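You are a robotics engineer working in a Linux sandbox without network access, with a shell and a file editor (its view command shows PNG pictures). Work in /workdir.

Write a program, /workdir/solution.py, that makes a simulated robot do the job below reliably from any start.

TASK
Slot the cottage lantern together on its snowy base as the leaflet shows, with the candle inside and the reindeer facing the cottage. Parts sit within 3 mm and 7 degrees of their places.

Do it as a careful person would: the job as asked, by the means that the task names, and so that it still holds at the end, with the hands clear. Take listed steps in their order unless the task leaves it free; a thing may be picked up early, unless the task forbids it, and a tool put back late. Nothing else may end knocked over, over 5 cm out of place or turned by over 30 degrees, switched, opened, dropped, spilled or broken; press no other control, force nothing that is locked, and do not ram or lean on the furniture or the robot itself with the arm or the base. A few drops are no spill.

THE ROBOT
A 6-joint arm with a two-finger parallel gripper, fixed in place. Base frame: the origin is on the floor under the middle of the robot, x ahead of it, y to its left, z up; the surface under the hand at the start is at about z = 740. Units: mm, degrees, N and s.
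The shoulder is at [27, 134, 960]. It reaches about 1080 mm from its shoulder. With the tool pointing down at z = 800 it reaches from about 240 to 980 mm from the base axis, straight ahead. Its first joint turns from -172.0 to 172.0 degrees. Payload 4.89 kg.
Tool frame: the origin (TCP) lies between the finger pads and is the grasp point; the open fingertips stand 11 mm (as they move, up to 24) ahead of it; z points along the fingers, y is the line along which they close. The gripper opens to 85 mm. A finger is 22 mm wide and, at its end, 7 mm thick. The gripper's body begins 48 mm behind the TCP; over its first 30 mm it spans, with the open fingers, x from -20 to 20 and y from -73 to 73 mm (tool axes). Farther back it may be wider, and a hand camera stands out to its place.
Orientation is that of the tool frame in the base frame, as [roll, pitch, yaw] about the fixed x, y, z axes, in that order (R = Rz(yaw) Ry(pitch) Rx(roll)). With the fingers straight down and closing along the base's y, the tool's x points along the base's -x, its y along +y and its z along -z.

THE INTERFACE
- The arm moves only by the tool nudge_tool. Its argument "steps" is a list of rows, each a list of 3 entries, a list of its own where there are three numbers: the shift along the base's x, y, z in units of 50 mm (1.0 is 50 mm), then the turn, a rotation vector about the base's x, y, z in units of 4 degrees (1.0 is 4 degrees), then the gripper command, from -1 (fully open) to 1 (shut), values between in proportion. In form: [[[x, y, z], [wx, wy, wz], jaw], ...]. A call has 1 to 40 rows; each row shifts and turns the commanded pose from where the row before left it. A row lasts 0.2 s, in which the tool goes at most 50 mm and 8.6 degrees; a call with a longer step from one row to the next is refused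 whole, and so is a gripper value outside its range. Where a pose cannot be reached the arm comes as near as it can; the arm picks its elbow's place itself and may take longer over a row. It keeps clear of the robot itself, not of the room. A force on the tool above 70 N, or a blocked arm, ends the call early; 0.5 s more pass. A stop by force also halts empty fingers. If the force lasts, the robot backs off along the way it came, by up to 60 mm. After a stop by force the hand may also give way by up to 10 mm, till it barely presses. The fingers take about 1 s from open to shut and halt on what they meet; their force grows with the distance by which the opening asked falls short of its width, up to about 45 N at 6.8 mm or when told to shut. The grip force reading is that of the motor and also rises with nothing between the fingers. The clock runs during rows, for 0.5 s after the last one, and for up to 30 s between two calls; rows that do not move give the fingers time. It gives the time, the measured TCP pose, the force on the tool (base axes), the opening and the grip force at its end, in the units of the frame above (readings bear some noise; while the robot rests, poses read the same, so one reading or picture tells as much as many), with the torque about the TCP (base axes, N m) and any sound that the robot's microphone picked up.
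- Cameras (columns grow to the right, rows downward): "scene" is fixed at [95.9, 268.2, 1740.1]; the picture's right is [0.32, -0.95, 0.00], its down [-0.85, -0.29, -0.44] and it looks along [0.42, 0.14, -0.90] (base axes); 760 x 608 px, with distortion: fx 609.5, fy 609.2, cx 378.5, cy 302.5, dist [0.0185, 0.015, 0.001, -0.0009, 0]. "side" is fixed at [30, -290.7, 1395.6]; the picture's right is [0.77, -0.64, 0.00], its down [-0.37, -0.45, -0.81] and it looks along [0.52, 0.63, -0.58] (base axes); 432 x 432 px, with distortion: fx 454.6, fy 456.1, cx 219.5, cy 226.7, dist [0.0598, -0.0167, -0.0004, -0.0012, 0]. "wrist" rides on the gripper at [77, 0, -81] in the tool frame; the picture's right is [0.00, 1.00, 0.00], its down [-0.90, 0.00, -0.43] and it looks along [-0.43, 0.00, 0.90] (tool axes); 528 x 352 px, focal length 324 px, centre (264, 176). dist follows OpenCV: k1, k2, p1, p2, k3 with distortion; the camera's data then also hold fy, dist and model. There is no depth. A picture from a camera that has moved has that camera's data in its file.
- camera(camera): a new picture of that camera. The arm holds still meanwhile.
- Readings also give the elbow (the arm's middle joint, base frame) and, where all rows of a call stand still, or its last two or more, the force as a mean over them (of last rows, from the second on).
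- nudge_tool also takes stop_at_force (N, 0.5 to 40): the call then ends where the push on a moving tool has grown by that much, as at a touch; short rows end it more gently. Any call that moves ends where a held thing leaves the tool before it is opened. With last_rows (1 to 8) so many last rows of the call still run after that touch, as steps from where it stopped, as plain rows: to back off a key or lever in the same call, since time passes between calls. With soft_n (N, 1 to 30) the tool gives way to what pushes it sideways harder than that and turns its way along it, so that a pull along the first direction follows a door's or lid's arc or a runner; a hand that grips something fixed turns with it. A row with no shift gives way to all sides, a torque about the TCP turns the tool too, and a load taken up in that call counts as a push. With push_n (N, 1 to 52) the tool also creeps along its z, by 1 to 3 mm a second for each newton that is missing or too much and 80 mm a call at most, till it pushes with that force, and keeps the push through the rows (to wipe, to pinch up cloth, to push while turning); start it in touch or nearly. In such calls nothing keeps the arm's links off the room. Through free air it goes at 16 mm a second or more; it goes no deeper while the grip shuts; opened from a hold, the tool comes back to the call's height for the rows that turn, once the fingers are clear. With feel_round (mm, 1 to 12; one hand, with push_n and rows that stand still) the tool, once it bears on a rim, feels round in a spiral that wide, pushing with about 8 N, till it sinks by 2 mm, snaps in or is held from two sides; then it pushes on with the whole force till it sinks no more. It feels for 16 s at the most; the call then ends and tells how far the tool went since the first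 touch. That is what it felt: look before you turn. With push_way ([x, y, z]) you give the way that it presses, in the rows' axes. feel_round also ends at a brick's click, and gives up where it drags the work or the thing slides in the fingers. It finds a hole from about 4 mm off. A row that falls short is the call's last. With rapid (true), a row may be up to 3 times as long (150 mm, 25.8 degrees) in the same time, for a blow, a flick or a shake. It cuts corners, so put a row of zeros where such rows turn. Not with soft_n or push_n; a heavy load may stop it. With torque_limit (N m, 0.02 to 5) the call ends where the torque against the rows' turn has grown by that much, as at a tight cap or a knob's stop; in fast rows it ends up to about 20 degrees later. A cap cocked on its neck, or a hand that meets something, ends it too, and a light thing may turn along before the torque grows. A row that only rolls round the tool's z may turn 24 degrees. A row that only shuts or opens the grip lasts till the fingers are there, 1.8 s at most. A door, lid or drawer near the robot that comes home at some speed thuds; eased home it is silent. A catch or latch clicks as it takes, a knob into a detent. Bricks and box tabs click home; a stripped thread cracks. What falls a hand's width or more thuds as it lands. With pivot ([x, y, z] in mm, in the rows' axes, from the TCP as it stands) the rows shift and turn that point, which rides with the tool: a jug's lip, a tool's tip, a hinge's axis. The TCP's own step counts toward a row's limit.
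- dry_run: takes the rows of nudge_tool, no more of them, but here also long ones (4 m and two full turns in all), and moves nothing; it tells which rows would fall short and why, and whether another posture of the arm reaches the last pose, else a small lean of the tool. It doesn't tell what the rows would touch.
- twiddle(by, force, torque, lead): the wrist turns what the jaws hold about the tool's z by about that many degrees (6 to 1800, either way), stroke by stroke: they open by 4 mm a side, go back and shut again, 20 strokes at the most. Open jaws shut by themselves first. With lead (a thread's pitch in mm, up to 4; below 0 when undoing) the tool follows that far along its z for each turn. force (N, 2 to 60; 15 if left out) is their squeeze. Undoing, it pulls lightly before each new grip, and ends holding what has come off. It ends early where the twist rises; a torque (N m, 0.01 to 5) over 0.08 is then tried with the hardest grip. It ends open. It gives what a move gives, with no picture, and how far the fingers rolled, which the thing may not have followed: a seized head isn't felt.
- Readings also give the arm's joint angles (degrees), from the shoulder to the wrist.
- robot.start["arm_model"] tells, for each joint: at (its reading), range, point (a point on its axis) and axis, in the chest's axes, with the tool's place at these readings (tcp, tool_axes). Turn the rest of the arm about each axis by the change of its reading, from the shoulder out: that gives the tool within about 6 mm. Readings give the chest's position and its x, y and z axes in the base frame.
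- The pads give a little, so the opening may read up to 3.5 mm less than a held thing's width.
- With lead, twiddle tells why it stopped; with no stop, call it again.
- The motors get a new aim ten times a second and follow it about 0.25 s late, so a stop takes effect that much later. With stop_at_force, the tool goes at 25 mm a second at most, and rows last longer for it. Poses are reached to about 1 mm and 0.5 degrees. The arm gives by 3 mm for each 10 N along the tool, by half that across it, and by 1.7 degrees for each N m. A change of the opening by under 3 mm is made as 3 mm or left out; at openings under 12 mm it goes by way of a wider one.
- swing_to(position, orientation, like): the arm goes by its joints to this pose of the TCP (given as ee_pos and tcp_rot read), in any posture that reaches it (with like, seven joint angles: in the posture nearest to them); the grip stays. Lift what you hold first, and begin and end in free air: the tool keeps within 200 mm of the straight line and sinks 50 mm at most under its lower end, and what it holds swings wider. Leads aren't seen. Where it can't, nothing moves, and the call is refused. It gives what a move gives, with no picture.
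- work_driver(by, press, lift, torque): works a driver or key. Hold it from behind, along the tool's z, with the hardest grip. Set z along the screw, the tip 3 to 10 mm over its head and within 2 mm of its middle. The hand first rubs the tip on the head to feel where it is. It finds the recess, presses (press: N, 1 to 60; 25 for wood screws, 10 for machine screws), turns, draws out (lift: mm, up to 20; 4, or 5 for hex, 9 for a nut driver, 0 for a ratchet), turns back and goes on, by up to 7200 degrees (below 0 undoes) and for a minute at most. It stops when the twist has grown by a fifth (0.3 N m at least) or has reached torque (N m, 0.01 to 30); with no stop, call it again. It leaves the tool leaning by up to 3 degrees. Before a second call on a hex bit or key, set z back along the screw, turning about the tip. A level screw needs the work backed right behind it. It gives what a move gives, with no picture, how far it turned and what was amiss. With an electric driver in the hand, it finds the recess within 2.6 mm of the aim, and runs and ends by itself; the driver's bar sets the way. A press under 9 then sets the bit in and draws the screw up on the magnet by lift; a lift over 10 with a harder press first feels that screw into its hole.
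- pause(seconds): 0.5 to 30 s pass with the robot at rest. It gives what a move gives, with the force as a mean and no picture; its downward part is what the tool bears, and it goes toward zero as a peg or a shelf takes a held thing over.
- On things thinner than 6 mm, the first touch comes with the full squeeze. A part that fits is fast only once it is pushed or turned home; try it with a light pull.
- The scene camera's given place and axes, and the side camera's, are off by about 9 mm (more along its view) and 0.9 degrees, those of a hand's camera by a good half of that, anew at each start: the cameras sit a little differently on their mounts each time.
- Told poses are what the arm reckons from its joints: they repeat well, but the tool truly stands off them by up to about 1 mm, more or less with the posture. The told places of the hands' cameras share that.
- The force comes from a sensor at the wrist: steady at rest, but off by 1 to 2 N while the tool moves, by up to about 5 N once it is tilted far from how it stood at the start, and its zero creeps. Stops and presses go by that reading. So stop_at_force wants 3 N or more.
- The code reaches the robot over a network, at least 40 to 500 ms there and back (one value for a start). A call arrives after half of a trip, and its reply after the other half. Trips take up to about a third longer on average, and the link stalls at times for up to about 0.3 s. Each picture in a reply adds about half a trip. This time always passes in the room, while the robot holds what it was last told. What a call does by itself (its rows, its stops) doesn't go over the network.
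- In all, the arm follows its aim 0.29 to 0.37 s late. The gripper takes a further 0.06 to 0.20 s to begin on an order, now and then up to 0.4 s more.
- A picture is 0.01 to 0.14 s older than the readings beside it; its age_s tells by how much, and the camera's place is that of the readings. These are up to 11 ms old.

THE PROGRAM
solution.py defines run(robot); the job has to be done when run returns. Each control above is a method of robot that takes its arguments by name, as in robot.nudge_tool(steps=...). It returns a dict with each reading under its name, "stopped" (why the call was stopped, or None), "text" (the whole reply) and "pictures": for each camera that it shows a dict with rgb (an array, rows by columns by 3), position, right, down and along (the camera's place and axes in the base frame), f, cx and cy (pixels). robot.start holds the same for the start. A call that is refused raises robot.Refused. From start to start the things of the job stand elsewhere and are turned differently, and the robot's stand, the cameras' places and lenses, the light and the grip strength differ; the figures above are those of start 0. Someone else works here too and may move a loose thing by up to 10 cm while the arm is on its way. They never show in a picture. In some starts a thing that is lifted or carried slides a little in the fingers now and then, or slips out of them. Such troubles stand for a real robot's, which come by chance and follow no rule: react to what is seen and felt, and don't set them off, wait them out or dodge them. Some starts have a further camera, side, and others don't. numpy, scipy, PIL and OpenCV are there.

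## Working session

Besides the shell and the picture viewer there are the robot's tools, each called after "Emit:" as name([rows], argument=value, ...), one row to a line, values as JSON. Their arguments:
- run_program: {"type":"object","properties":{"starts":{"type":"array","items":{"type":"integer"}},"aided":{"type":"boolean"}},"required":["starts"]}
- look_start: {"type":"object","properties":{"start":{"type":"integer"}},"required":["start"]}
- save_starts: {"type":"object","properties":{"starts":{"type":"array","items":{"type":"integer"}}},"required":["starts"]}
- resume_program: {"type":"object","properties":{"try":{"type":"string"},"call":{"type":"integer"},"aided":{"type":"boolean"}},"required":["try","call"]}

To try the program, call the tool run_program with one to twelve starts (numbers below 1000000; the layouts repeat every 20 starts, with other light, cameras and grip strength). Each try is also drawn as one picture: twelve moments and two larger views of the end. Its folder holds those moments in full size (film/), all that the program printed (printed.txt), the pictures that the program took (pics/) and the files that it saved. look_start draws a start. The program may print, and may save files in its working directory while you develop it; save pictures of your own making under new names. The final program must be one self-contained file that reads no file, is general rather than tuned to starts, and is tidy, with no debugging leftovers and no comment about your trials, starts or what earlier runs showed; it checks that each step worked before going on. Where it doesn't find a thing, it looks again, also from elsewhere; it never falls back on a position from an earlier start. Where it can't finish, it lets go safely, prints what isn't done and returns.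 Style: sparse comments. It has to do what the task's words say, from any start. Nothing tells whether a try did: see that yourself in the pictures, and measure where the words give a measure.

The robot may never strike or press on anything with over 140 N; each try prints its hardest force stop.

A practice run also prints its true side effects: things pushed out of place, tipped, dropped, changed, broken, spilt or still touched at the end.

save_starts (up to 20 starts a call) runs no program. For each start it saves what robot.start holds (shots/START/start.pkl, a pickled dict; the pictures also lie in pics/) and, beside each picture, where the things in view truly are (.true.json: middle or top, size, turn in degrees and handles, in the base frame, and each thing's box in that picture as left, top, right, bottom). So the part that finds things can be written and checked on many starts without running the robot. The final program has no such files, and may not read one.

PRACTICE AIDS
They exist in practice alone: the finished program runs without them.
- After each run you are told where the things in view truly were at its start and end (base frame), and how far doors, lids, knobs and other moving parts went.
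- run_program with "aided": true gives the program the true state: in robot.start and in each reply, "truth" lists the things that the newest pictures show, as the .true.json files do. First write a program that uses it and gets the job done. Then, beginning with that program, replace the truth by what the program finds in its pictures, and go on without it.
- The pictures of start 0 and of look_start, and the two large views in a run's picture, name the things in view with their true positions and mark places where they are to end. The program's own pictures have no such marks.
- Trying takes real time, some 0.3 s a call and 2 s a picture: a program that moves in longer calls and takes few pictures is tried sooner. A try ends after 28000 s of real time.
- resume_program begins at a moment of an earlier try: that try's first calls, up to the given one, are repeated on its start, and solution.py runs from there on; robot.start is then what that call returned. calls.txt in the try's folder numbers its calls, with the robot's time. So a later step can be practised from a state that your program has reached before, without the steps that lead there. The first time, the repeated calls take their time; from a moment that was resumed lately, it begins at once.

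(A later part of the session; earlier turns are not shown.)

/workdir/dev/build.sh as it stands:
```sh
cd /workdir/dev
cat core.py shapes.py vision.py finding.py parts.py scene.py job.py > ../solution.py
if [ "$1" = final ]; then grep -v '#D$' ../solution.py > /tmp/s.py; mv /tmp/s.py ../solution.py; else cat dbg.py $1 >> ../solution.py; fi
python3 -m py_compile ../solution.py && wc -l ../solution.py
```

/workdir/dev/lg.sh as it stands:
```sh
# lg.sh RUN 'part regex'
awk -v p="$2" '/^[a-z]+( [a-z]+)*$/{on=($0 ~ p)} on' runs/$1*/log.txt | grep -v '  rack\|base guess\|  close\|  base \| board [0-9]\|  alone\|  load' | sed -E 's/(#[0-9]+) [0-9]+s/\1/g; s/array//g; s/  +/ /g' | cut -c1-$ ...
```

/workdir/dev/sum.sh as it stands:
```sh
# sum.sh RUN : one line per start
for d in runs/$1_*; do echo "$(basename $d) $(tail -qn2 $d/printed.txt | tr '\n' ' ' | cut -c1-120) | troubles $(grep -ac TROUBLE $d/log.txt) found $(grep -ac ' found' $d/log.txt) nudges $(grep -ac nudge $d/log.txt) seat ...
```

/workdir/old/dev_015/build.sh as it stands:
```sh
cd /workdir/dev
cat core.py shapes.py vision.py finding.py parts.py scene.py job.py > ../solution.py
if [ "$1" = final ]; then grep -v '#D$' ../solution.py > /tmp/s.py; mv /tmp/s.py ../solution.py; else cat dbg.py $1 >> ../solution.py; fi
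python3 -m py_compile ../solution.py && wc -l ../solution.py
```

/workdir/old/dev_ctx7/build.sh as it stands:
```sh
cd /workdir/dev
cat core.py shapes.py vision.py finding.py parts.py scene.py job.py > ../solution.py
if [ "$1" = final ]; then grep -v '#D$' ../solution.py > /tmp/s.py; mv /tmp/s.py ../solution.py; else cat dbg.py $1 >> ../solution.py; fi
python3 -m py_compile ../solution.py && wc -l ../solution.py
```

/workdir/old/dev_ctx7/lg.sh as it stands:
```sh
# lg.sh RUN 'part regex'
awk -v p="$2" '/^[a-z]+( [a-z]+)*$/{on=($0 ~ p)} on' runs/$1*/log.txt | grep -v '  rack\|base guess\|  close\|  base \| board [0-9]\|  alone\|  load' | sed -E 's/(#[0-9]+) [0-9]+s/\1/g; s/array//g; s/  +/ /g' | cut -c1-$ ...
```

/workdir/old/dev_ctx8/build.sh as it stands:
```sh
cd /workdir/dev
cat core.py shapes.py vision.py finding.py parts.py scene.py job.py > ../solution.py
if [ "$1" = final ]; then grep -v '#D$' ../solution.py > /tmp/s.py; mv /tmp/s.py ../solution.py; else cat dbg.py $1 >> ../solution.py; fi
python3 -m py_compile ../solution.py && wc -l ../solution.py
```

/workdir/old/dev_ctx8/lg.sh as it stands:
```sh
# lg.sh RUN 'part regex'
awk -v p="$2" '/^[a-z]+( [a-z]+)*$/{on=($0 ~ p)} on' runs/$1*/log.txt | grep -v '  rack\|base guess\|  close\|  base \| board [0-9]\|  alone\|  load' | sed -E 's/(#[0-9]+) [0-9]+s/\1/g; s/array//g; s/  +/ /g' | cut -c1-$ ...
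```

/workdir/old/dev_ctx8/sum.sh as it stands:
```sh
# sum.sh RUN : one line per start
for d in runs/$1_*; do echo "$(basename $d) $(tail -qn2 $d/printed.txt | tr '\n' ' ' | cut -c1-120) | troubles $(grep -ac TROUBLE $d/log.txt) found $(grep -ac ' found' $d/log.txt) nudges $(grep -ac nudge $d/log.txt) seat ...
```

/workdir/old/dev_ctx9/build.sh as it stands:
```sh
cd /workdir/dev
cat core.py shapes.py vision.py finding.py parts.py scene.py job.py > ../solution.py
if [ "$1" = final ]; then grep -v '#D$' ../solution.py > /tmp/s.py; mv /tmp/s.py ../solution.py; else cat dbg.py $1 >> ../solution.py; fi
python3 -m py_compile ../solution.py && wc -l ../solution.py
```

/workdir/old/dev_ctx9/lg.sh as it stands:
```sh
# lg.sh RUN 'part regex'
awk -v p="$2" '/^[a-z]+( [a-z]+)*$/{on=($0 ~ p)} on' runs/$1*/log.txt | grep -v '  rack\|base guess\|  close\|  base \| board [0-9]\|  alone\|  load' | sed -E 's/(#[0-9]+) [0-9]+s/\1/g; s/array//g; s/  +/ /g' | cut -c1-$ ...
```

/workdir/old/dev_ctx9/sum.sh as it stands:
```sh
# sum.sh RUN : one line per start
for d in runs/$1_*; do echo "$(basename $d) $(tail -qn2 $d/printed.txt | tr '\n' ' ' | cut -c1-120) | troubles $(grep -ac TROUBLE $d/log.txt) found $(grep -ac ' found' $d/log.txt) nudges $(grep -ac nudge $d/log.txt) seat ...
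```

Emit:
run_program(starts=[105,106,111,108], aided=true)

```text
start 105: the program ran to its end; ended at 2235 s after 1010 calls; force stops 0; side effects: none; picture: runs/042_start105/film.png
truly, at the start (base frame, mm): snowy base middle [569.0, 296.0, 748.0], turned 12.0 degrees; battery candle middle [559.0, -89.0, 781.0], turned -153.0 degrees; door gable middle [613.0, 552.0, 796.0], turned -88.0 degrees; window gable middle [609.0, 682.0, 796.0], turned -88.0 degrees; side wall middle [557.0, 680.0, 772.0], turned -88.0 degrees; side wall middle [561.0, 550.0, 772.0], turned -88.0 degrees; dormer roof middle [451.0, 665.0, 766.0], turned -7.0 degrees; chimney roof middle [490.0, 538.0, 772.0], turned -2.0 degrees; tabbed fir half middle [620.0, 118.0, 787.0], turned -90.0 degrees; pointed fir half middle [620.0, 30.0, 789.0], turned -90.0 degrees; reindeer middle [620.0, -55.0, 783.0], turned -90.0 degrees; picket fence middle [550.0, 80.0, 764.0], turned -90.0 degrees; picket fence middle [550.0, -20.0, 764.0], turned -90.0 degrees; garden board middle [550.0, 30.0, 747.0], turned -90.0 degrees
truly, at the end (base frame, mm): snowy base middle [568.0, 296.0, 748.0], turned 12.0 degrees; battery candle middle [534.0, 307.0, 770.0], turned 29.0 degrees; door gable middle [539.0, 276.0, 797.0], turned 12.0 degrees; window gable middle [526.0, 339.0, 797.0], turned 12.0 degrees; side wall middle [570.0, 315.0, 785.0], turned 102.0 degrees; side wall middle [496.0, 300.0, 785.0], turned 102.0 degrees; dormer roof middle [495.0, 299.0, 832.0], turned 12.0 degrees; chimney roof middle [574.0, 316.0, 837.0], turned 12.0 degrees; tabbed fir half middle [628.0, 337.0, 788.0], turned 11.0 degrees; pointed fir half middle [628.0, 337.0, 802.0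], turned 102.0 degrees; reindeer middle [634.0, 271.0, 784.0], turned 12.0 degrees; picket fence middle [511.0, 227.0, 765.0], turned -168.0 degrees; picket fence middle [583.0, 242.0, 765.0], turned -168.0 degrees; garden board middle [549.0, 30.0, 747.0], turned -90.0 degrees; cottage lantern leaflet middle [859.0, 368.0, 873.0], turned -101.0 degrees; wall board middle [527.0, 614.0, 747.0], turned -88.0 degrees
pointed fir half: it slipped out of the fingers
chimney roof: it has left its place
chimney roof: it wasn't found
chimney roof: it slipped out of the fingers
pointed fir half: it slipped out of the fingers
pointed fir half: the fingers didn't get hold of it
reindeer: it slipped out of the fingers
placed 12 clock 2232

start 106: the program ran to its end; ended at 1609 s after 674 calls; force stops 0; side effects: none; picture: runs/042_start106/film.png
truly, at the start (base frame, mm): snowy base middle [629.0, 247.0, 748.0], turned 179.0 degrees; battery candle middle [549.0, -99.0, 781.0], turned -178.0 degrees; door gable middle [728.0, 539.0, 796.0], turned -86.0 degrees; window gable middle [720.0, 668.0, 796.0], turned -86.0 degrees; side wall middle [668.0, 665.0, 772.0], turned -86.0 degrees; side wall middle [676.0, 535.0, 772.0], turned -86.0 degrees; dormer roof middle [546.0, 694.0, 766.0], turned -69.0 degrees; chimney roof middle [551.0, 512.0, 772.0], turned 112.0 degrees; tabbed fir half middle [709.0, 92.0, 787.0], turned -84.0 degrees; pointed fir half middle [717.0, 5.0, 789.0], turned -84.0 degrees; reindeer middle [726.0, -80.0, 783.0], turned -84.0 degrees; picket fence middle [643.0, 47.0, 764.0], turned -84.0 degrees; picket fence middle [653.0, -52.0, 764.0], turned -84.0 degrees; garden board middle [648.0, -2.0, 747.0], turned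 -84.0 degrees
truly, at the end (base frame, mm): snowy base middle [632.0, 247.0, 748.0], turned 180.0 degrees; battery candle middle [664.0, 229.0, 770.0], turned 31.0 degrees; door gable middle [665.0, 261.0, 797.0], turned 0.0 degrees; window gable middle [664.0, 197.0, 797.0], turned 0.0 degrees; side wall middle [626.0, 230.0, 785.0], turned -90.0 degrees; side wall middle [702.0, 229.0, 785.0], turned -90.0 degrees; dormer roof middle [703.0, 229.0, 832.0], turned 180.0 degrees; chimney roof middle [622.0, 230.0, 837.0], turned 180.0 degrees; tabbed fir half middle [566.0, 220.0, 788.0], turned 180.0 degrees; pointed fir half middle [565.0, 220.0, 802.0], turned -90.0 degrees; reindeer middle [573.0, 286.0, 784.0], turned 180.0 degrees; picket fence middle [703.0, 303.0, 765.0], turned -1.0 degrees; picket fence middle [629.0, 304.0, 765.0], turned 180.0 degrees; garden board middle [648.0, -2.0, 747.0], turned -84.0 degrees; cottage lantern leaflet middle [965.0, 338.0, 873.0], turned -88.0 degrees
chimney roof: it has left its place
placed 12 clock 1606

start 111: the program ran to its end; ended at 1504 s after 679 calls; force stops 0; side effects: none; picture: runs/042_start111/film.png
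truly, at the start (base frame, mm): snowy base middle [517.0, 319.0, 748.0], turned -22.0 degrees; battery candle middle [343.0, 16.0, 766.0], turned 3.0 degrees; door gable middle [585.0, 575.0, 796.0], turned -80.0 degrees; window gable middle [562.0, 703.0, 796.0], turned -80.0 degrees; side wall middle [511.0, 694.0, 772.0], turned -80.0 degrees; side wall middle [534.0, 566.0, 772.0], turned -80.0 degrees; dormer roof middle [390.0, 652.0, 766.0], turned -77.0 degrees; chimney roof middle [454.0, 550.0, 772.0], turned -80.0 degrees; tabbed fir half middle [589.0, 102.0, 787.0], turned -88.0 degrees; pointed fir half middle [592.0, 14.0, 789.0], turned -88.0 degrees; reindeer middle [595.0, -71.0, 783.0], turned -88.0 degrees; picket fence middle [520.0, 61.0, 764.0], turned -88.0 degrees; picket fence middle [524.0, -39.0, 764.0], turned -88.0 degrees; garden board middle [522.0, 11.0, 747.0], turned -88.0 degrees; cottage lantern leaflet middle [765.0, 359.0, 873.0], turned -91.0 degrees
truly, at the end (base frame, mm): snowy base middle [517.0, 320.0, 748.0], turned -22.0 degrees; battery candle middle [493.0, 348.0, 770.0], turned -19.0 degrees; door gable middle [482.0, 319.0, 797.0], turned -22.0 degrees; window gable middle [506.0, 378.0, 797.0], turned 158.0 degrees; side wall middle [529.0, 334.0, 785.0], turned 68.0 degrees; side wall middle [459.0, 363.0, 785.0], turned 68.0 degrees; dormer roof middle [458.0, 363.0, 832.0], turned -22.0 degrees; chimney roof middle [533.0, 332.0, 837.0], turned -22.0 degrees; tabbed fir half middle [590.0, 321.0, 788.0], turned 158.0 degrees; pointed fir half middle [590.0, 321.0, 802.0], turned 68.0 degrees; reindeer middle [558.0, 262.0, 784.0], turned -22.0 degrees; picket fence middle [431.0, 294.0, 765.0], turned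 158.0 degrees; picket fence middle [500.0, 267.0, 765.0], turned -22.0 degrees; cottage lantern leaflet middle [765.0, 359.0, 873.0], turned -91.0 degrees; garden board middle [522.0, 11.0, 747.0], turned -88.0 degrees; wall board middle [493.0, 625.0, 747.0], turned -80.0 degrees
window gable: it slipped out of the fingers
tabbed fir half: it didn't go in
chimney roof: it has left its place
placed 12 clock 1501

start 108: the program ran to its end; ended at 1190 s after 563 calls; force stops 0; side effects: none; picture: runs/042_start108/film.png
truly, at the start (base frame, mm): snowy base middle [698.0, 165.0, 748.0], turned 107.0 degrees; battery candle middle [735.0, -166.0, 781.0], turned -9.0 degrees; door gable middle [764.0, 388.0, 796.0], turned -92.0 degrees; window gable middle [768.0, 518.0, 796.0], turned -92.0 degrees; side wall middle [716.0, 520.0, 772.0], turned -92.0 degrees; side wall middle [712.0, 390.0, 772.0], turned -92.0 degrees; dormer roof middle [612.0, 530.0, 766.0], turned -103.0 degrees; chimney roof middle [630.0, 391.0, 772.0], turned -92.0 degrees; tabbed fir half middle [788.0, -46.0, 787.0], turned -100.0 degrees; pointed fir half middle [773.0, -133.0, 789.0], turned -100.0 degrees; reindeer middle [759.0, -217.0, 783.0], turned -100.0 degrees; picket fence middle [713.0, -72.0, 764.0], turned -100.0 degrees; picket fence middle [696.0, -170.0, 764.0], turned -100.0 degrees; garden board middle [704.0, -121.0, 747.0], turned -100.0 degrees
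truly, at the end (base frame, mm): snowy base middle [699.0, 159.0, 748.0], turned 107.0 degrees; battery candle middle [691.0, 122.0, 770.0], turned 107.0 degrees; door gable middle [722.0, 132.0, 797.0], turned 107.0 degrees; window gable middle [661.0, 113.0, 797.0], turned 107.0 degrees; side wall middle [680.0, 159.0, 785.0], turned 17.0 degrees; side wall middle [703.0, 86.0, 785.0], turned 17.0 degrees; dormer roof middle [703.0, 86.0, 832.0], turned 107.0 degrees; chimney roof middle [678.0, 163.0, 837.0], turned 107.0 degrees; tabbed fir half middle [653.0, 214.0, 788.0], turned -73.0 degrees; pointed fir half middle [653.0, 214.0, 802.0], turned 17.0 degrees; reindeer middle [718.0, 226.0, 784.0], turned 107.0 degrees; picket fence middle [773.0, 108.0, 765.0], turned -73.0 degrees; picket fence middle [752.0, 179.0, 765.0], turned -73.0 degrees; garden board middle [705.0, -121.0, 747.0], turned -100.0 degrees; cottage lantern leaflet middle [1018.0, 244.0, 873.0], turned -73.0 degrees; wall board middle [685.0, 456.0, 747.0], turned -92.0 degrees
chimney roof: it has left its place
placed 12 clock 1187
```

```bash
cd /workdir; bash dev/sum.sh 042; for s in 105 106 111 108; do echo "== $s"; grep -a '  seat\|TROUBLE\|KNOCKED\|^[a-z]* [a-z ]*$\|^candle\|^reindeer\|final chimney' runs/042_start$s/log.txt | sed -E 's/.*  seat (\([^)]*\)|[-0-9.]+) .*-> \[ *([-0-9.]+) +([-0-9.]+) +([-0-9.]+).*/\1:\4/; s/.*  seat ([-0-9.]+) \[ *([-0-9.]+) +([-0-9.]+) +([-0-9.]+).*/roof\1:\4/; s/.*  final chimney roof ([0-9.]+).*/[chk \1]/; s/, /,/' | tr '\n' ' ' | cut -c1-1800; echo; done
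```

```text
042_start105 reindeer: it slipped out of the fingers placed 12 clock 2232  | troubles 6 found 9 nudges 1 seats 21
042_start106 chimney roof: it has left its place placed 12 clock 1606  | troubles 0 found 5 nudges 0 seats 34
042_start108 chimney roof: it has left its place placed 12 clock 1187  | troubles 0 found 5 nudges 0 seats 14
042_start111 chimney roof: it has left its place placed 12 clock 1501  | troubles 2 found 6 nudges 0 seats 33
== 105
candle (0,0):-0.2 door gable (0,0):16. (0,4):16.1 (0,0):15.8 (0,0.8):15.9 (0,-0.8):5.2 window gable (0,0):6.4 left wall (0,0):0.8 right wall (0,0):1. dormer roof roof0:-0.1 chimney roof roof0:-0.3 tabbed fir half KNOCKED (0,0):11.2 (0,4):11.1 (0,0):0.4 pointed fir half TROUBLE pointed fir half it slipped out of the fingers [chk 0.28] chimney roof TROUBLE chimney roof it wasn't found TROUBLE chimney roof it slipped out of the fingers roof0:0.1 pointed fir half [chk 0.81] (0,0):-0.7 [chk 0.84] TROUBLE pointed fir half it slipped out of the fingers [chk 0.89] TROUBLE pointed fir half the fingers didn't get hold of it [chk 0.88] [chk 0.89] (0,0):-0.7 [chk 0.83] (0,0):2.8 reindeer TROUBLE reindeer it slipped out of the fingers [chk 0.82] (0,0):0.3 left fence (0,0):-0.3 right fence (0,0):-0.4 [chk 0.88] 

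== 106
candle (0,0):-0.5 door gable (0,0):0.7 window gable (0,0):0.3 left wall (0,0):0. right wall (0,0):0.5 dormer roof roof0:-0. chimney roof roof0:0.4 tabbed fir half KNOCKED (0,0):43.3 (0,4):43.3 (0,0):43.2 (0,0.8):43.6 (0,-0.8):42.5 (1.5,0):43.2 (-1.5,0):42.5 (0,1.6):40.2 [chk 0.25] chimney roof roof0:6.7 roof0.4:6.8 roof-0.4:5.9 roof0:-0.2 tabbed fir half (0,0):0.1 pointed fir half (0,0):46.8 (0,0.8):46.6 (0,-0.8):45.8 (1.5,0):45.2 (-1.5,0):45.5 (0,1.6):4. reindeer (0,0):16.7 (0,4):17.8 (0,0):16.9 (0,0.8):16.5 (0,-0.8):16.5 (1.5,0):6.8 left fence (0,0):-0.1 right fence (0,0):-0. [chk 0.91] 

== 111
candle (0,0):-0.6 door gable (0,0):0.4 window gable TROUBLE window gable it slipped out of the fingers (0,0):0.7 left wall (0,0):0.6 right wall (0,0):0.8 dormer roof roof0:0.4 chimney roof roof0:0.2 tabbed fir half KNOCKED (0,0):12. (0,4):13.7 (0,0):11.8 (0,0.8):13.6 (0,-0.8):11.8 (1.5,0):11.7 (-1.5,0):11.7 (0,1.6):13.4 (0,-1.6):11.7 (1.5,0.8):13.4 (-1.5,-0.8):11.6 (3,0):11.4 (-3,0):11.4 TROUBLE tabbed fir half it didn't go in (0,0):11.7 (0,4):13.6 (0,0):11.5 (0,0.8):13.5 (0,-0.8):13.7 (1.5,0):11.5 (-1.5,0):5.7 [chk 0.33] chimney roof roof0:0.1 tabbed fir half (0,0):-0.2 pointed fir half (0,0):0.4 reindeer (0,0):0.1 left fence (0,0):-0.4 right fence (0,0):-0.3 [chk 0.85] 

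== 108
candle (0,0):-0.1 door gable (0,0):1. window gable (0,0):-0.5 left wall (0,0):0.2 right wall (0,0):7.7 dormer roof roof0:-0.3 chimney roof roof0:0.5 tabbed fir half KNOCKED (0,0):7.9 [chk 0.27] chimney roof roof0:0.3 tabbed fir half (0,0):-0.1 pointed fir half (0,0):0.5 reindeer (0,0):-0. left fence (0,0):-0.6 right fence (0,0):-0.7 [chk 0.82] 
```

```bash
cd /workdir; bash dev/lg.sh 042_start106 'pointed|reindeer' 150 | head -40; bash dev/lg.sh 042_start105 'pointed|chimney' 120 | sed -n 12,52p
```

```text
pointed fir half
#108 sight 0.89 235 [-0.2 -0.2 0.3 -0.3 0. -0.2]
 near [ 0.1 -0.3 0.3 -0. -0. -0.5] tilt 0 grip 4 False [18. 0. 66.4]
 grip 4.1 force [ 0.1 -1.2 0.5] err [-0.1 0.5 -0.2 -0.2 0.1 0. ]
 out [ 0. -0.4 0. -0.4 -0. 0. ] [ 0. 0. 16.] [ 0.1 -1.2 0.5]
 seat (0, 0) [-0.5 0.2 85.6 0.1 0.3 -0. ] -> [ 0.5 -0. 46.8 0.3 -0.2 -0. ] F [-0.1 -0.8 0.8] True
 seat (0, 0.8) [ -0.4 0.4 128.9 -0.1 0.1 -0. ] -> [-0.5 -0.2 46.6 -0.1 0.4 -0. ] F [ 0. -1.1 0.8] True
 seat (0, -0.8) [ 0.5 -1.2 129. -0.1 0.3 -0. ] -> [ 0.3 -0.2 45.8 -0.2 0.1 -0. ] F [-0.2 -1.1 0.8] True
 seat (1.5, 0) [ 1.9 -0.2 128.2 -0.2 0.1 -0. ] -> [ 1.4 0.2 45.2 -0.2 0.3 -0. ] F [-0.5 -1.2 -0.2] True
 seat (-1.5, 0) [ -1.5 0.4 127.2 0.2 -0. -0. ] -> [-1.3 0.4 45.5 0.2 -0. -0. ] F [-0.6 -1. 0.9] True
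 seat (0, 1.6) [ 0.2 0.3 128.4 -0.2 0.3 -0. ] -> [-0.2 0.3 4. -0.2 0.3 -0. ] F [-0.1 -1.1 0.4] True
 sight 0.93 206 [-0.9 0. 0.2 -0.3 0. 0.4]

reindeer
#113 sight 0.88 298 [ 0.3 -0.2 0. -0.1 -0.1 0.4]
 near [ 0.1 0.2 -0.2 0.1 -0.1 -0.2] tilt 0 grip 4 False [-6. 0. 34.4]
 grip 4.1 force [-0.1 -1.3 0.7] err [-0.1 0.1 0.1 0.3 -0.3 -0.2]
 out [-0. 0.1 0. 0.1 -0. 0. ] [ 0. 0. 16.] [-0.1 -1.3 0.7]
 seat (0, 0) [-0.4 -0.2 20.1 -0.4 -0.2 0.2] -> [-0.2 0.1 16.7 -0.4 -0.2 0.1] F [-0.5 -0.8 0.6] True
 seat (0, 4) [-0.1 4.1 33.9 -0.4 -0.2 0.1] -> [-0.3 3.8 17.8 -0.4 -0.2 0.1] F [-0.4 -1.2 0.4] True
 seat (0, 0) [-0.3 0.2 34.8 -0.4 -0.2 0.1] -> [-0.1 0.2 16.9 -0.4 -0.2 0.1] F [-0.3 -1.1 0.5] True
 seat (0, 0.8) [ 0.2 0.5 33.7 -0.4 -0.2 0.1] -> [-0.2 0.8 16.5 -0.4 -0.2 0.1] F [-0.4 -0.9 0.6] True
 seat (0, -0.8) [ 0.1 -0.5 33.4 -0.4 -0.2 0.1] -> [-0.3 -0.3 16.5 -0.3 -0.2 0.2] F [-0.6 -1.3 0.3] True
 seat (1.5, 0) [ 0.8 -0.4 33.6 -0.4 -0.2 0.1] -> [ 1.2 0.5 6.8 -0.4 -0.1 0.1] F [ 0.3 -1.1 -0.4] True
 sight 0.92 296 [ 0.6 0.5 0. -0.1 -0.3 0. ]


pointed fir half
#69 sight 0.63 254 [ 0.1 -0.8 0.3 -0.8 -0.2 0. ]
 near [-0.1 0.2 0.5 1.1 0.1 0.5] tilt 1 grip 4 False [18. 0. 66.4]
 grip 3.9 force [-0.2 0.1 1.6] err [-0.6 -0.7 -0.4 0. -0.2 -0.1]
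 out [ 0. 0.3 0. 0.2 -0. -0. ] [ 0. 0. 16.] [-0.2 0.1 1.6]
TROUBLE pointed fir half it slipped out of the fingers
#71 #72 #73 spot [633. 108. 747.7] pointed fir half 0.95/810
 found pointed fir half [614.1 92.4 756.7 48.9 94.1 94.1] 90 ('err', ([ 0.8, 0.7, -0.2]), 90)
#74 sight 0.98 283 [-0.1 0.3 -0.3 -0.2 0.1 0.1]
#75 sight 0.94 588 [ 0.1 0.1 -0.1 0. -0. 0.2]
 final dormer roof 0.86 923 [ 0.1 -0.2 0.7]
 final chimney roof 0.28 747 [ 1.1 -0.2 -0.4]
 final tabbed fir half 0.83 587 [ 0.1 -0.2 -0. ]

chimney roof
 sight 0.36 274 [-4.7 -0.7 -6.3 0.8 6.6 0.6]
 sight 0.38 582 [-1.7 -0.6 0.8 -0.8 -2. -1.3]
#81 #82 #83 spot [600. 393. 747.7] chimney roof 0.00/0
 spot [612. 309. 747.7] chimney roof 0.56/508
 spot [501. 372. 747.7] chimney roof 0.46/475
 spot [574.9 316.3 747.7] chimney roof 0.55/509
 spot [574.9 316.3 792.7] chimney roof 0.34/749
 spot [574.9 316.3 832.7] chimney roof 0.28/580
#92 #93 #94 spot [603. 351. 747.7] chimney roof 0.34/679
#95 #96 #97 spot [609. 177. 747.7] chimney roof 0.31/790
#98 #99 #100 spot [735. 231. 747.7] chimney roof 0.56/651
#101 #102 #103 spot [591. 525. 747.7] chimney roof 0.28/654
TROUBLE chimney roof it wasn't found
#112 #113 #114 spot [600. 345. 747.7] chimney roof 0.86/764
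 found chimney roof [589.5 317.8 793.8 -6.3 70.6 8.5] 71 ('err', ([ 0.1, -0. , -0.7]), 71)
 sight 0.9 318 [-0. 0.3 -0. 0.2 -0.4 0.1]
 sight 0.89 630 [-0.3 -0.1 0.1 -0.1 0.1 0. ]
 final dormer roof 0.88 919 [ 0.2 -0.1 0.5]
 final tabbed fir half 0.92 552 [-0.1 0. -0.1]
 nudge [-0.2 1. 0. ] 40 [-7.9 51.3 0. ] False
 sight 0.88 300 [ 0.7 -1.8 0.9 1.4 -0.7 -0.6]
 sight 0.88 615 [ 0.2 -0. -0. 0. -0. 0. ]
 final dormer roof 0.85 896 [ 0.3 -0.7 0.6]
 final tabbed fir half 0.91 608 [ 0.3 -0.1 0.1]
 near [-0.2 -0. -0. -0. 0.1 0. ] tilt 25 grip 4 False [-35.1 28. -2. ]
```

```bash
cd /workdir; bash dev/build.sh; cat > dev/seats.sh <<'E'
# seats.sh RUN : the parts that needed more than one try
for d in runs/$1_*; do echo -n "$(basename $d): "; grep -a '  seat\|TROUBLE\|^[a-z]* [a-z ]*$\|^candle\|^reindeer' $d/log.txt | sed -E 's/.*  seat (\([^)]*\)) .*-> \[ *([-0-9.]+) +([-0-9.]+) +([-0-9.]+).*/ \4/; s/.*  seat ([-0-9.]+) \[ *([-0-9.]+) +([-0-9.]+) +([-0-9.]+).*/ \4/; s/.*TROUBLE.*/ !/; s/^([a-z])/@\1/' | tr -d '\n' | tr '@' '\n' | grep -E '[0-9!.] +[-0-9!]' | tr '\n' ';'; echo; done
E
```

```text
1777 ../solution.py
```

Emit:
run_program(starts=[100,101,103,95,74,78,83,62,87,110], aided=true)

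```text
start 100: the program ran to its end; ended at 999 s after 450 calls; force stops 0; side effects: none; picture: runs/043_start100/film.png
truly, at the start (base frame, mm): snowy base middle [521.0, 375.0, 748.0], turned -8.0 degrees; battery candle middle [424.0, -18.0, 781.0], turned -146.0 degrees; door gable middle [565.0, 549.0, 796.0], turned -97.0 degrees; window gable middle [580.0, 678.0, 796.0], turned -97.0 degrees; side wall middle [529.0, 684.0, 772.0], turned -97.0 degrees; side wall middle [513.0, 555.0, 772.0], turned -97.0 degrees; dormer roof middle [424.0, 715.0, 766.0], turned -86.0 degrees; chimney roof middle [400.0, 578.0, 772.0], turned 158.0 degrees; tabbed fir half middle [594.0, 120.0, 787.0], turned -96.0 degrees; pointed fir half middle [585.0, 33.0, 789.0], turned -96.0 degrees; reindeer middle [576.0, -52.0, 783.0], turned -96.0 degrees; picket fence middle [520.0, 90.0, 764.0], turned -96.0 degrees; picket fence middle [510.0, -10.0, 764.0], turned -96.0 degrees
truly, at the end (base frame, mm): snowy base middle [522.0, 375.0, 748.0], turned -8.0 degrees; battery candle middle [492.0, 397.0, 770.0], turned 96.0 degrees; door gable middle [488.0, 366.0, 797.0], turned -7.0 degrees; window gable middle [496.0, 429.0, 797.0], turned -7.0 degrees; side wall middle [530.0, 392.0, 785.0], turned 82.0 degrees; side wall middle [455.0, 402.0, 785.0], turned 83.0 degrees; dormer roof middle [454.0, 402.0, 832.0], turned -7.0 degrees; chimney roof middle [534.0, 392.0, 837.0], turned -7.0 degrees; tabbed fir half middle [592.0, 394.0, 788.0], turned -8.0 degrees; pointed fir half middle [592.0, 394.0, 802.0], turned 82.0 degrees; reindeer middle [575.0, 330.0, 784.0], turned -7.0 degrees; picket fence middle [445.0, 328.0, 765.0],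 turned 172.0 degrees; picket fence middle [518.0, 319.0, 765.0], turned 172.0 degrees; cottage lantern leaflet middle [791.0, 323.0, 873.0], turned -85.0 degrees; garden board middle [513.0, 40.0, 747.0], turned -97.0 degrees; wall board middle [492.0, 623.0, 747.0], turned -97.0 degrees
placed 12 clock 996

start 101: the program ran to its end; ended at 1250 s after 486 calls; force stops 0; side effects: none; picture: runs/043_start101/film.png
truly, at the start (base frame, mm): snowy base middle [539.0, 193.0, 748.0], turned -152.0 degrees; battery candle middle [764.0, -146.0, 758.0], turned -89.0 degrees; door gable middle [682.0, 435.0, 796.0], turned -90.0 degrees; window gable middle [682.0, 565.0, 796.0], turned -90.0 degrees; side wall middle [630.0, 565.0, 772.0], turned -90.0 degrees; side wall middle [630.0, 435.0, 772.0], turned -90.0 degrees; dormer roof middle [548.0, 567.0, 766.0], turned -90.0 degrees; chimney roof middle [445.0, 425.0, 766.0], turned 118.0 degrees; tabbed fir half middle [670.0, 18.0, 787.0], turned -90.0 degrees; pointed fir half middle [670.0, -70.0, 789.0], turned -90.0 degrees; reindeer middle [670.0, -155.0, 783.0], turned -90.0 degrees; picket fence middle [600.0, -20.0, 764.0], turned -90.0 degrees; picket fence middle [600.0, -120.0, 764.0], turned -90.0 degrees; garden board middle [600.0, -70.0, 747.0], turned -90.0 degrees; cottage lantern leaflet middle [884.0, 233.0, 873.0], turned -99.0 degrees
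truly, at the end (base frame, mm): snowy base middle [540.0, 193.0, 748.0], turned -152.0 degrees; battery candle middle [577.0, 193.0, 770.0], turned 49.0 degrees; door gable middle [562.0, 221.0, 797.0], turned 28.0 degrees; window gable middle [591.0, 164.0, 797.0], turned -152.0 degrees; side wall middle [543.0, 175.0, 786.0], turned -62.0 degrees; side wall middle [610.0, 210.0, 785.0], turned -62.0 degrees; dormer roof middle [611.0, 211.0, 832.0], turned -152.0 degrees; chimney roof middle [539.0, 173.0, 837.0], turned -152.0 degrees; tabbed fir half middle [493.0, 137.0, 788.0], turned -152.0 degrees; pointed fir half middle [493.0, 137.0, 802.0], turned -62.0 degrees; reindeer middle [470.0, 199.0, 784.0], turned -152.0 degrees; picket fence middle [576.0, 276.0, 765.0], turned 28.0 degrees; picket fence middle [510.0, 241.0, 765.0], turned -152.0 degrees; garden board middle [600.0, -70.0, 747.0], turned -90.0 degrees; cottage lantern leaflet middle [884.0, 233.0, 873.0], turned -99.0 degrees; wall board middle [600.0, 500.0, 747.0], turned -90.0 degrees
placed 12 clock 1246

start 103: the program ran to its end; ended at 1033 s after 471 calls; force stops 0; side effects: none; picture: runs/043_start103/film.png
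truly, at the start (base frame, mm): snowy base middle [661.0, 195.0, 748.0], turned -60.0 degrees; battery candle middle [511.0, -101.0, 766.0], turned 15.0 degrees; door gable middle [732.0, 435.0, 796.0], turned -90.0 degrees; window gable middle [732.0, 565.0, 796.0], turned -90.0 degrees; side wall middle [680.0, 565.0, 772.0], turned -90.0 degrees; side wall middle [680.0, 435.0, 772.0], turned -90.0 degrees; dormer roof middle [603.0, 600.0, 766.0], turned -145.0 degrees; chimney roof middle [501.0, 431.0, 766.0], turned 31.0 degrees; tabbed fir half middle [755.0, 2.0, 787.0], turned -89.0 degrees; pointed fir half middle [756.0, -86.0, 789.0], turned -89.0 degrees; reindeer middle [758.0, -171.0, 783.0], turned -89.0 degrees; picket fence middle [686.0, -37.0, 764.0], turned -89.0 degrees; picket fence middle [687.0, -137.0, 764.0], turned -89.0 degrees; garden board middle [686.0, -87.0, 747.0], turned -89.0 degrees
truly, at the end (base frame, mm): snowy base middle [662.0, 195.0, 748.0], turned -60.0 degrees; battery candle middle [661.0, 232.0, 770.0], turned 8.0 degrees; door gable middle [634.0, 215.0, 797.0], turned -59.0 degrees; window gable middle [689.0, 248.0, 797.0], turned -59.0 degrees; side wall middle [681.0, 199.0, 785.0], turned 31.0 degrees; side wall middle [642.0, 264.0, 785.0], turned 31.0 degrees; dormer roof middle [641.0, 264.0, 832.0], turned -59.0 degrees; chimney roof middle [683.0, 195.0, 837.0], turned -59.0 degrees; tabbed fir half middle [720.0, 151.0, 788.0], turned -60.0 degrees; pointed fir half middle [720.0, 151.0, 802.0], turned 31.0 degrees; reindeer middle [658.0, 124.0, 784.0], turned -60.0 degrees; picket fence middle [578.0, 226.0, 765.0], turned 120.0 degrees; picket fence middle [615.0, 163.0, 765.0], turned -59.0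 degrees; garden board middle [687.0, -87.0, 747.0], turned -89.0 degrees; cottage lantern leaflet middle [964.0, 195.0, 873.0], turned -86.0 degrees; wall board middle [650.0, 500.0, 747.0], turned -90.0 degrees
placed 12 clock 1030

start 95: the program ran to its end; ended at 1042 s after 475 calls; force stops 0; side effects: none; picture: runs/043_start95/film.png
truly, at the start (base frame, mm): snowy base middle [519.0, 257.0, 748.0], turned -18.0 degrees; battery candle middle [683.0, -123.0, 766.0], turned 51.0 degrees; door gable middle [616.0, 451.0, 796.0], turned -88.0 degrees; window gable middle [610.0, 581.0, 796.0], turned -88.0 degrees; side wall middle [558.0, 578.0, 772.0], turned -88.0 degrees; side wall middle [564.0, 449.0, 772.0], turned -88.0 degrees; dormer roof middle [476.0, 576.0, 766.0], turned -88.0 degrees; chimney roof middle [496.0, 475.0, 772.0], turned -81.0 degrees; tabbed fir half middle [619.0, -10.0, 787.0], turned -92.0 degrees; pointed fir half middle [616.0, -98.0, 789.0], turned -92.0 degrees; reindeer middle [613.0, -183.0, 783.0], turned -92.0 degrees; picket fence middle [548.0, -45.0, 764.0], turned -92.0 degrees; picket fence middle [545.0, -145.0, 764.0], turned -92.0 degrees; wall board middle [531.0, 512.0, 747.0], turned -88.0 degrees
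truly, at the end (base frame, mm): snowy base middle [519.0, 257.0, 748.0], turned -18.0 degrees; battery candle middle [493.0, 284.0, 770.0], turned -145.0 degrees; door gable middle [484.0, 253.0, 797.0], turned -17.0 degrees; window gable middle [503.0, 314.0, 797.0], turned -17.0 degrees; side wall middle [530.0, 273.0, 785.0], turned 72.0 degrees; side wall middle [458.0, 295.0, 785.0], turned 72.0 degrees; dormer roof middle [457.0, 296.0, 832.0], turned -17.0 degrees; chimney roof middle [534.0, 271.0, 837.0], turned -17.0 degrees; tabbed fir half middle [592.0, 264.0, 788.0], turned -18.0 degrees; pointed fir half middle [592.0, 264.0, 802.0], turned 72.0 degrees; reindeer middle [564.0, 203.0, 784.0], turned -17.0 degrees; picket fence middle [435.0, 225.0, 765.0], turned 162.0 degrees; picket fence middle [506.0, 202.0, 765.0], turned -18.0 degrees; cottage lantern leaflet middle [875.0, 190.0, 873.0], turned -100.0 degrees; garden board middle [547.0, -95.0, 747.0], turned -92.0 degrees; wall board middle [531.0, 512.0, 747.0], turned -88.0 degrees
placed 12 clock 1040

start 74: the program ran to its end; ended at 1316 s after 567 calls; force stops 0; side effects: none; picture: runs/043_start74/film.png
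truly, at the start (base frame, mm): snowy base middle [599.0, 219.0, 748.0], turned 3.0 degrees; battery candle middle [593.0, -86.0, 781.0], turned 40.0 degrees; door gable middle [720.0, 532.0, 796.0], turned -93.0 degrees; window gable middle [727.0, 662.0, 796.0], turned -93.0 degrees; side wall middle [675.0, 665.0, 772.0], turned -93.0 degrees; side wall middle [668.0, 535.0, 772.0], turned -93.0 degrees; dormer roof middle [597.0, 654.0, 766.0], turned -29.0 degrees; chimney roof middle [586.0, 538.0, 772.0], turned -93.0 degrees; tabbed fir half middle [737.0, 37.0, 787.0], turned -96.0 degrees; pointed fir half middle [727.0, -50.0, 789.0], turned -96.0 degrees; reindeer middle [718.0, -135.0, 783.0], turned -96.0 degrees; picket fence middle [663.0, 7.0, 764.0], turned -96.0 degrees; picket fence middle [652.0, -92.0, 764.0], turned -96.0 degrees; garden board middle [658.0, -43.0, 747.0], turned -96.0 degrees
truly, at the end (base frame, mm): snowy base middle [598.0, 219.0, 748.0], turned 3.0 degrees; battery candle middle [565.0, 236.0, 770.0], turned -5.0 degrees; door gable middle [567.0, 203.0, 797.0], turned 3.0 degrees; window gable middle [564.0, 267.0, 797.0], turned 3.0 degrees; side wall middle [603.0, 237.0, 785.0], turned 93.0 degrees; side wall middle [528.0, 233.0, 786.0], turned 93.0 degrees; dormer roof middle [527.0, 233.0, 832.0], turned 3.0 degrees; chimney roof middle [608.0, 238.0, 837.0], turned 3.0 degrees; tabbed fir half middle [664.0, 250.0, 788.0], turned 3.0 degrees; pointed fir half middle [664.0, 250.0, 802.0], turned 93.0 degrees; reindeer middle [659.0, 184.0, 784.0], turned 3.0 degrees; picket fence middle [531.0, 160.0, 765.0], turned -177.0 degrees; picket fence middle [605.0, 163.0, 765.0], turned -177.0 degrees; garden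 board middle [657.0, -43.0, 747.0], turned -96.0 degrees; cottage lantern leaflet middle [972.0, 225.0, 873.0], turned -96.0 degrees
reindeer: it slipped out of the fingers
placed 12 clock 1314

start 78: the program ran to its end; ended at 1013 s after 462 calls; force stops 0; side effects: none; picture: runs/043_start78/film.png
truly, at the start (base frame, mm): snowy base middle [550.0, 261.0, 748.0], turned -152.0 degrees; battery candle middle [705.0, -115.0, 758.0], turned -89.0 degrees; door gable middle [624.0, 508.0, 796.0], turned -93.0 degrees; window gable middle [631.0, 638.0, 796.0], turned -93.0 degrees; side wall middle [579.0, 640.0, 772.0], turned -93.0 degrees; side wall middle [572.0, 511.0, 772.0], turned -93.0 degrees; dormer roof middle [490.0, 658.0, 766.0], turned -112.0 degrees; chimney roof middle [447.0, 517.0, 772.0], turned -34.0 degrees; tabbed fir half middle [622.0, 73.0, 787.0], turned -93.0 degrees; pointed fir half middle [618.0, -14.0, 789.0], turned -93.0 degrees; reindeer middle [614.0, -99.0, 783.0], turned -93.0 degrees; picket fence middle [550.0, 39.0, 764.0], turned -93.0 degrees; picket fence middle [546.0, -61.0, 764.0], turned -93.0 degrees; garden board middle [548.0, -11.0, 747.0], turned -93.0 degrees
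truly, at the end (base frame, mm): snowy base middle [550.0, 261.0, 748.0], turned -152.0 degrees; battery candle middle [587.0, 260.0, 770.0], turned -54.0 degrees; door gable middle [572.0, 288.0, 797.0], turned 28.0 degrees; window gable middle [602.0, 231.0, 797.0], turned 28.0 degrees; side wall middle [553.0, 242.0, 785.0], turned -62.0 degrees; side wall middle [620.0, 278.0, 785.0], turned -62.0 degrees; dormer roof middle [621.0, 278.0, 832.0], turned -152.0 degrees; chimney roof middle [549.0, 240.0, 837.0], turned -152.0 degrees; tabbed fir half middle [504.0, 205.0, 788.0], turned 27.0 degrees; pointed fir half middle [504.0, 205.0, 802.0], turned -63.0 degrees; reindeer middle [480.0, 267.0, 784.0], turned -153.0 degrees; picket fence middle [586.0, 343.0, 765.0], turned 28.0 degrees; picket fence middle [520.0, 309.0, 765.0], turned -152.0 degrees; garden board middle [548.0, -11.0, 747.0], turned -93.0 degrees; cottage lantern leaflet middle [868.0, 260.0, 873.0], turned -71.0 degrees; wall board middle [547.0, 577.0, 747.0], turned -93.0 degrees
placed 12 clock 1011

start 83: the program ran to its end; ended at 1042 s after 477 calls; force stops 0; side effects: none; picture: runs/043_start83/film.png
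truly, at the start (base frame, mm): snowy base middle [661.0, 195.0, 748.0], turned -60.0 degrees; battery candle middle [511.0, -101.0, 766.0], turned 15.0 degrees; door gable middle [732.0, 435.0, 796.0], turned -90.0 degrees; window gable middle [732.0, 565.0, 796.0], turned -90.0 degrees; side wall middle [680.0, 565.0, 772.0], turned -90.0 degrees; side wall middle [680.0, 435.0, 772.0], turned -90.0 degrees; dormer roof middle [603.0, 600.0, 766.0], turned -145.0 degrees; chimney roof middle [501.0, 431.0, 766.0], turned 31.0 degrees; tabbed fir half middle [755.0, 2.0, 787.0], turned -89.0 degrees; pointed fir half middle [756.0, -86.0, 789.0], turned -89.0 degrees; reindeer middle [758.0, -171.0, 783.0], turned -89.0 degrees; picket fence middle [686.0, -38.0, 764.0], turned -89.0 degrees; picket fence middle [687.0, -138.0, 764.0], turned -89.0 degrees; garden board middle [686.0, -88.0, 747.0], turned -89.0 degrees
truly, at the end (base frame, mm): snowy base middle [661.0, 195.0, 748.0], turned -60.0 degrees; battery candle middle [660.0, 232.0, 770.0], turned -158.0 degrees; door gable middle [633.0, 216.0, 797.0], turned -60.0 degrees; window gable middle [688.0, 248.0, 797.0], turned -60.0 degrees; side wall middle [680.0, 199.0, 785.0], turned 30.0 degrees; side wall middle [642.0, 264.0, 785.0], turned 30.0 degrees; dormer roof middle [641.0, 265.0, 832.0], turned -60.0 degrees; chimney roof middle [682.0, 195.0, 837.0], turned -60.0 degrees; tabbed fir half middle [719.0, 152.0, 788.0], turned -60.0 degrees; pointed fir half middle [720.0, 152.0, 802.0], turned 30.0 degrees; reindeer middle [658.0, 125.0, 784.0], turned -60.0 degrees; picket fence middle [577.0, 227.0, 765.0], turned 120.0 degrees; picket fence middle [615.0, 163.0, 765.0], turned -60.0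 degrees; garden board middle [686.0, -87.0, 747.0], turned -89.0 degrees; cottage lantern leaflet middle [964.0, 195.0, 873.0], turned -86.0 degrees; wall board middle [652.0, 500.0, 747.0], turned -90.0 degrees
right fence: it slipped out of the fingers
placed 12 clock 1039

start 62: the program ran to its end; ended at 1094 s after 482 calls; force stops 0; side effects: none; picture: runs/043_start62/film.png
truly, at the start (base frame, mm): snowy base middle [570.0, 295.0, 748.0], turned -9.0 degrees; battery candle middle [711.0, -37.0, 758.0], turned -100.0 degrees; door gable middle [633.0, 585.0, 796.0], turned -79.0 degrees; window gable middle [610.0, 713.0, 796.0], turned -79.0 degrees; side wall middle [558.0, 704.0, 772.0], turned -79.0 degrees; side wall middle [582.0, 576.0, 772.0], turned -79.0 degrees; dormer roof middle [441.0, 703.0, 766.0], turned 83.0 degrees; chimney roof middle [413.0, 548.0, 766.0], turned -4.0 degrees; tabbed fir half middle [630.0, 96.0, 787.0], turned -94.0 degrees; pointed fir half middle [624.0, 8.0, 789.0], turned -94.0 degrees; reindeer middle [618.0, -76.0, 783.0], turned -94.0 degrees; picket fence middle [558.0, 63.0, 764.0], turned -94.0 degrees; picket fence middle [551.0, -37.0, 764.0], turned -94.0 degrees; garden board middle [554.0, 13.0, 747.0], turned -94.0 degrees
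truly, at the end (base frame, mm): snowy base middle [570.0, 295.0, 748.0], turned -9.0 degrees; battery candle middle [541.0, 318.0, 770.0], turned 162.0 degrees; door gable middle [536.0, 286.0, 797.0], turned -9.0 degrees; window gable middle [546.0, 349.0, 797.0], turned -9.0 degrees; side wall middle [579.0, 312.0, 786.0], turned 81.0 degrees; side wall middle [503.0, 324.0, 785.0], turned 81.0 degrees; dormer roof middle [503.0, 324.0, 832.0], turned -9.0 degrees; chimney roof middle [583.0, 311.0, 837.0], turned -9.0 degrees; tabbed fir half middle [641.0, 311.0, 788.0], turned -9.0 degrees; pointed fir half middle [641.0, 311.0, 802.0], turned 81.0 degrees; reindeer middle [622.0, 248.0, 784.0], turned -9.0 degrees; picket fence middle [492.0, 251.0, 765.0], turned 171.0 degrees; picket fence middle [565.0, 239.0, 765.0], turned 170.0 degrees; garden board middle [555.0, 13.0, 747.0], turned -94.0 degrees; cottage lantern leaflet middle [864.0, 321.0, 873.0], turned -83.0 degrees
dormer roof: it isn't where it was
right fence: it slipped out of the fingers
placed 12 clock 1091

start 87: the program ran to its end; ended at 1118 s after 474 calls; force stops 0; side effects: none; picture: runs/043_start87/film.png
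truly, at the start (base frame, mm): snowy base middle [625.0, 181.0, 748.0], turned 156.0 degrees; battery candle middle [860.0, -172.0, 758.0], turned 92.0 degrees; door gable middle [782.0, 491.0, 796.0], turned -82.0 degrees; window gable middle [764.0, 620.0, 796.0], turned -82.0 degrees; side wall middle [713.0, 613.0, 772.0], turned -82.0 degrees; side wall middle [730.0, 484.0, 772.0], turned -82.0 degrees; dormer roof middle [603.0, 582.0, 766.0], turned -126.0 degrees; chimney roof middle [649.0, 472.0, 772.0], turned -82.0 degrees; tabbed fir half middle [760.0, -4.0, 787.0], turned -88.0 degrees; pointed fir half middle [762.0, -92.0, 789.0], turned -88.0 degrees; reindeer middle [764.0, -177.0, 783.0], turned -88.0 degrees; picket fence middle [691.0, -44.0, 764.0], turned -88.0 degrees; picket fence middle [693.0, -144.0, 764.0], turned -88.0 degrees
truly, at the end (base frame, mm): snowy base middle [625.0, 182.0, 748.0], turned 156.0 degrees; battery candle middle [646.0, 152.0, 770.0], turned 111.0 degrees; door gable middle [660.0, 181.0, 797.0], turned 156.0 degrees; window gable middle [634.0, 123.0, 797.0], turned 156.0 degrees; side wall middle [613.0, 168.0, 785.0], turned -114.0 degrees; side wall middle [681.0, 137.0, 786.0], turned -114.0 degrees; dormer roof middle [682.0, 137.0, 832.0], turned 156.0 degrees; chimney roof middle [608.0, 169.0, 837.0], turned 156.0 degrees; tabbed fir half middle [553.0, 183.0, 788.0], turned 156.0 degrees; pointed fir half middle [553.0, 184.0, 802.0], turned -115.0 degrees; reindeer middle [587.0, 240.0, 784.0], turned 156.0 degrees; picket fence middle [712.0, 204.0, 765.0], turned -24.0 degrees; picket fence middle [644.0, 234.0, 765.0], turned 156.0 degrees; garden board middle [692.0, -94.0, 747.0], turned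 -88.0 degrees; cottage lantern leaflet middle [1006.0, 246.0, 873.0], turned -90.0 degrees
chimney roof: it slipped out of the fingers
placed 12 clock 1115

start 110: the program ran to its end; ended at 1167 s after 513 calls; force stops 0; side effects: none; picture: runs/043_start110/film.png
truly, at the start (base frame, mm): snowy base middle [539.0, 266.0, 748.0], turned 45.0 degrees; battery candle middle [647.0, -125.0, 781.0], turned 154.0 degrees; door gable middle [632.0, 485.0, 796.0], turned -90.0 degrees; window gable middle [632.0, 615.0, 796.0], turned -90.0 degrees; side wall middle [580.0, 615.0, 772.0], turned -90.0 degrees; side wall middle [580.0, 485.0, 772.0], turned -90.0 degrees; dormer roof middle [486.0, 650.0, 766.0], turned 18.0 degrees; chimney roof middle [395.0, 470.0, 757.0], turned -177.0 degrees; tabbed fir half middle [608.0, 64.0, 787.0], turned -90.0 degrees; pointed fir half middle [608.0, -24.0, 789.0], turned -90.0 degrees; reindeer middle [608.0, -109.0, 783.0], turned -90.0 degrees; picket fence middle [538.0, 26.0, 764.0], turned -90.0 degrees; picket fence middle [538.0, -74.0, 764.0], turned -90.0 degrees; wall board middle [550.0, 550.0, 747.0], turned -90.0 degrees
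truly, at the end (base frame, mm): snowy base middle [539.0, 266.0, 748.0], turned 45.0 degrees; battery candle middle [503.0, 256.0, 770.0], turned 0.0 degrees; door gable middle [526.0, 233.0, 797.0], turned 45.0 degrees; window gable middle [481.0, 278.0, 797.0], turned 45.0 degrees; side wall middle [530.0, 282.0, 785.0], turned 135.0 degrees; side wall middle [476.0, 229.0, 785.0], turned 135.0 degrees; dormer roof middle [476.0, 229.0, 832.0], turned 45.0 degrees; chimney roof middle [534.0, 285.0, 837.0], turned 45.0 degrees; tabbed fir half middle [567.0, 333.0, 788.0], turned 45.0 degrees; pointed fir half middle [567.0, 333.0, 802.0], turned 134.0 degrees; reindeer middle [607.0, 281.0, 784.0], turned 45.0 degrees; picket fence middle [528.0, 177.0, 765.0], turned -135.0 degrees; picket fence middle [581.0, 229.0, 765.0], turned 45.0 degrees; garden board middle [537.0, -24.0, 747.0], turned -90.0 degrees; cottage lantern leaflet middle [859.0, 267.0, 873.0], turned -106.0 degrees; wall board middle [550.0, 550.0, 747.0], turned -90.0 degrees
chimney roof: it isn't where it was
placed 12 clock 1164
```

```bash
cd /workdir; bash dev/seats.sh 043
```

```text
043_start100: door gable 10.1 11. 0.3;reindeer 9.9 11.1 9.7 10.9 -0.3;
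043_start101: door gable 11.4 11.2 0.2;window gable 12.2 12.3 12.2 12.2 1.2;reindeer 9.6 10.9 10.2 11. 9.6 -0.1;right fence 9.2 10.5 10.6 -0.2;
043_start103: dormer roof 8. 0.3;left fence 10.6 10.6 10.7 9.1 10.5 10.5 10.6 -0.3;right fence 10.6 10.5 8.9 -0.6;
043_start110: window gable 38.1 49.2 49.2 49.3 38.1;chimney roof ! 0.4;pointed fir half 44.5 50.6 53.8 52.1 9.2;
043_start62: dormer roof ! -0.1;right fence ! -0.1;
043_start74: window gable 11.1 11.3 0.2;right wall 11.6 11.6 11.7 11.7 11.6 11.5 11.7 11.6 11.6 11.7 11.4 11.5 11.5 -0.3 -0.;reindeer ! 11.5 11.7 0.2;
043_start78: door gable 11.7 12.2 10.1 12.1 1.1;chimney roof 7.3 0.5;right fence 9.3 10.6 9.4 9.2 9. 10.8 -0.3;
043_start83: window gable 10.9 10.8 10.9 -0.2;right wall 30.2 30. 0.2;right fence ! -0.1;
043_start87: chimney roof ! 0.4;
043_start95: door gable 11.9 12. 11.9 11.9 1.;right wall 30.2 0.6;chimney roof 7.1 0.5;tabbed fir half 10.2 11.4 9.8 11.2 0.3;pointed fir half 41.9 42. -0.2;
```

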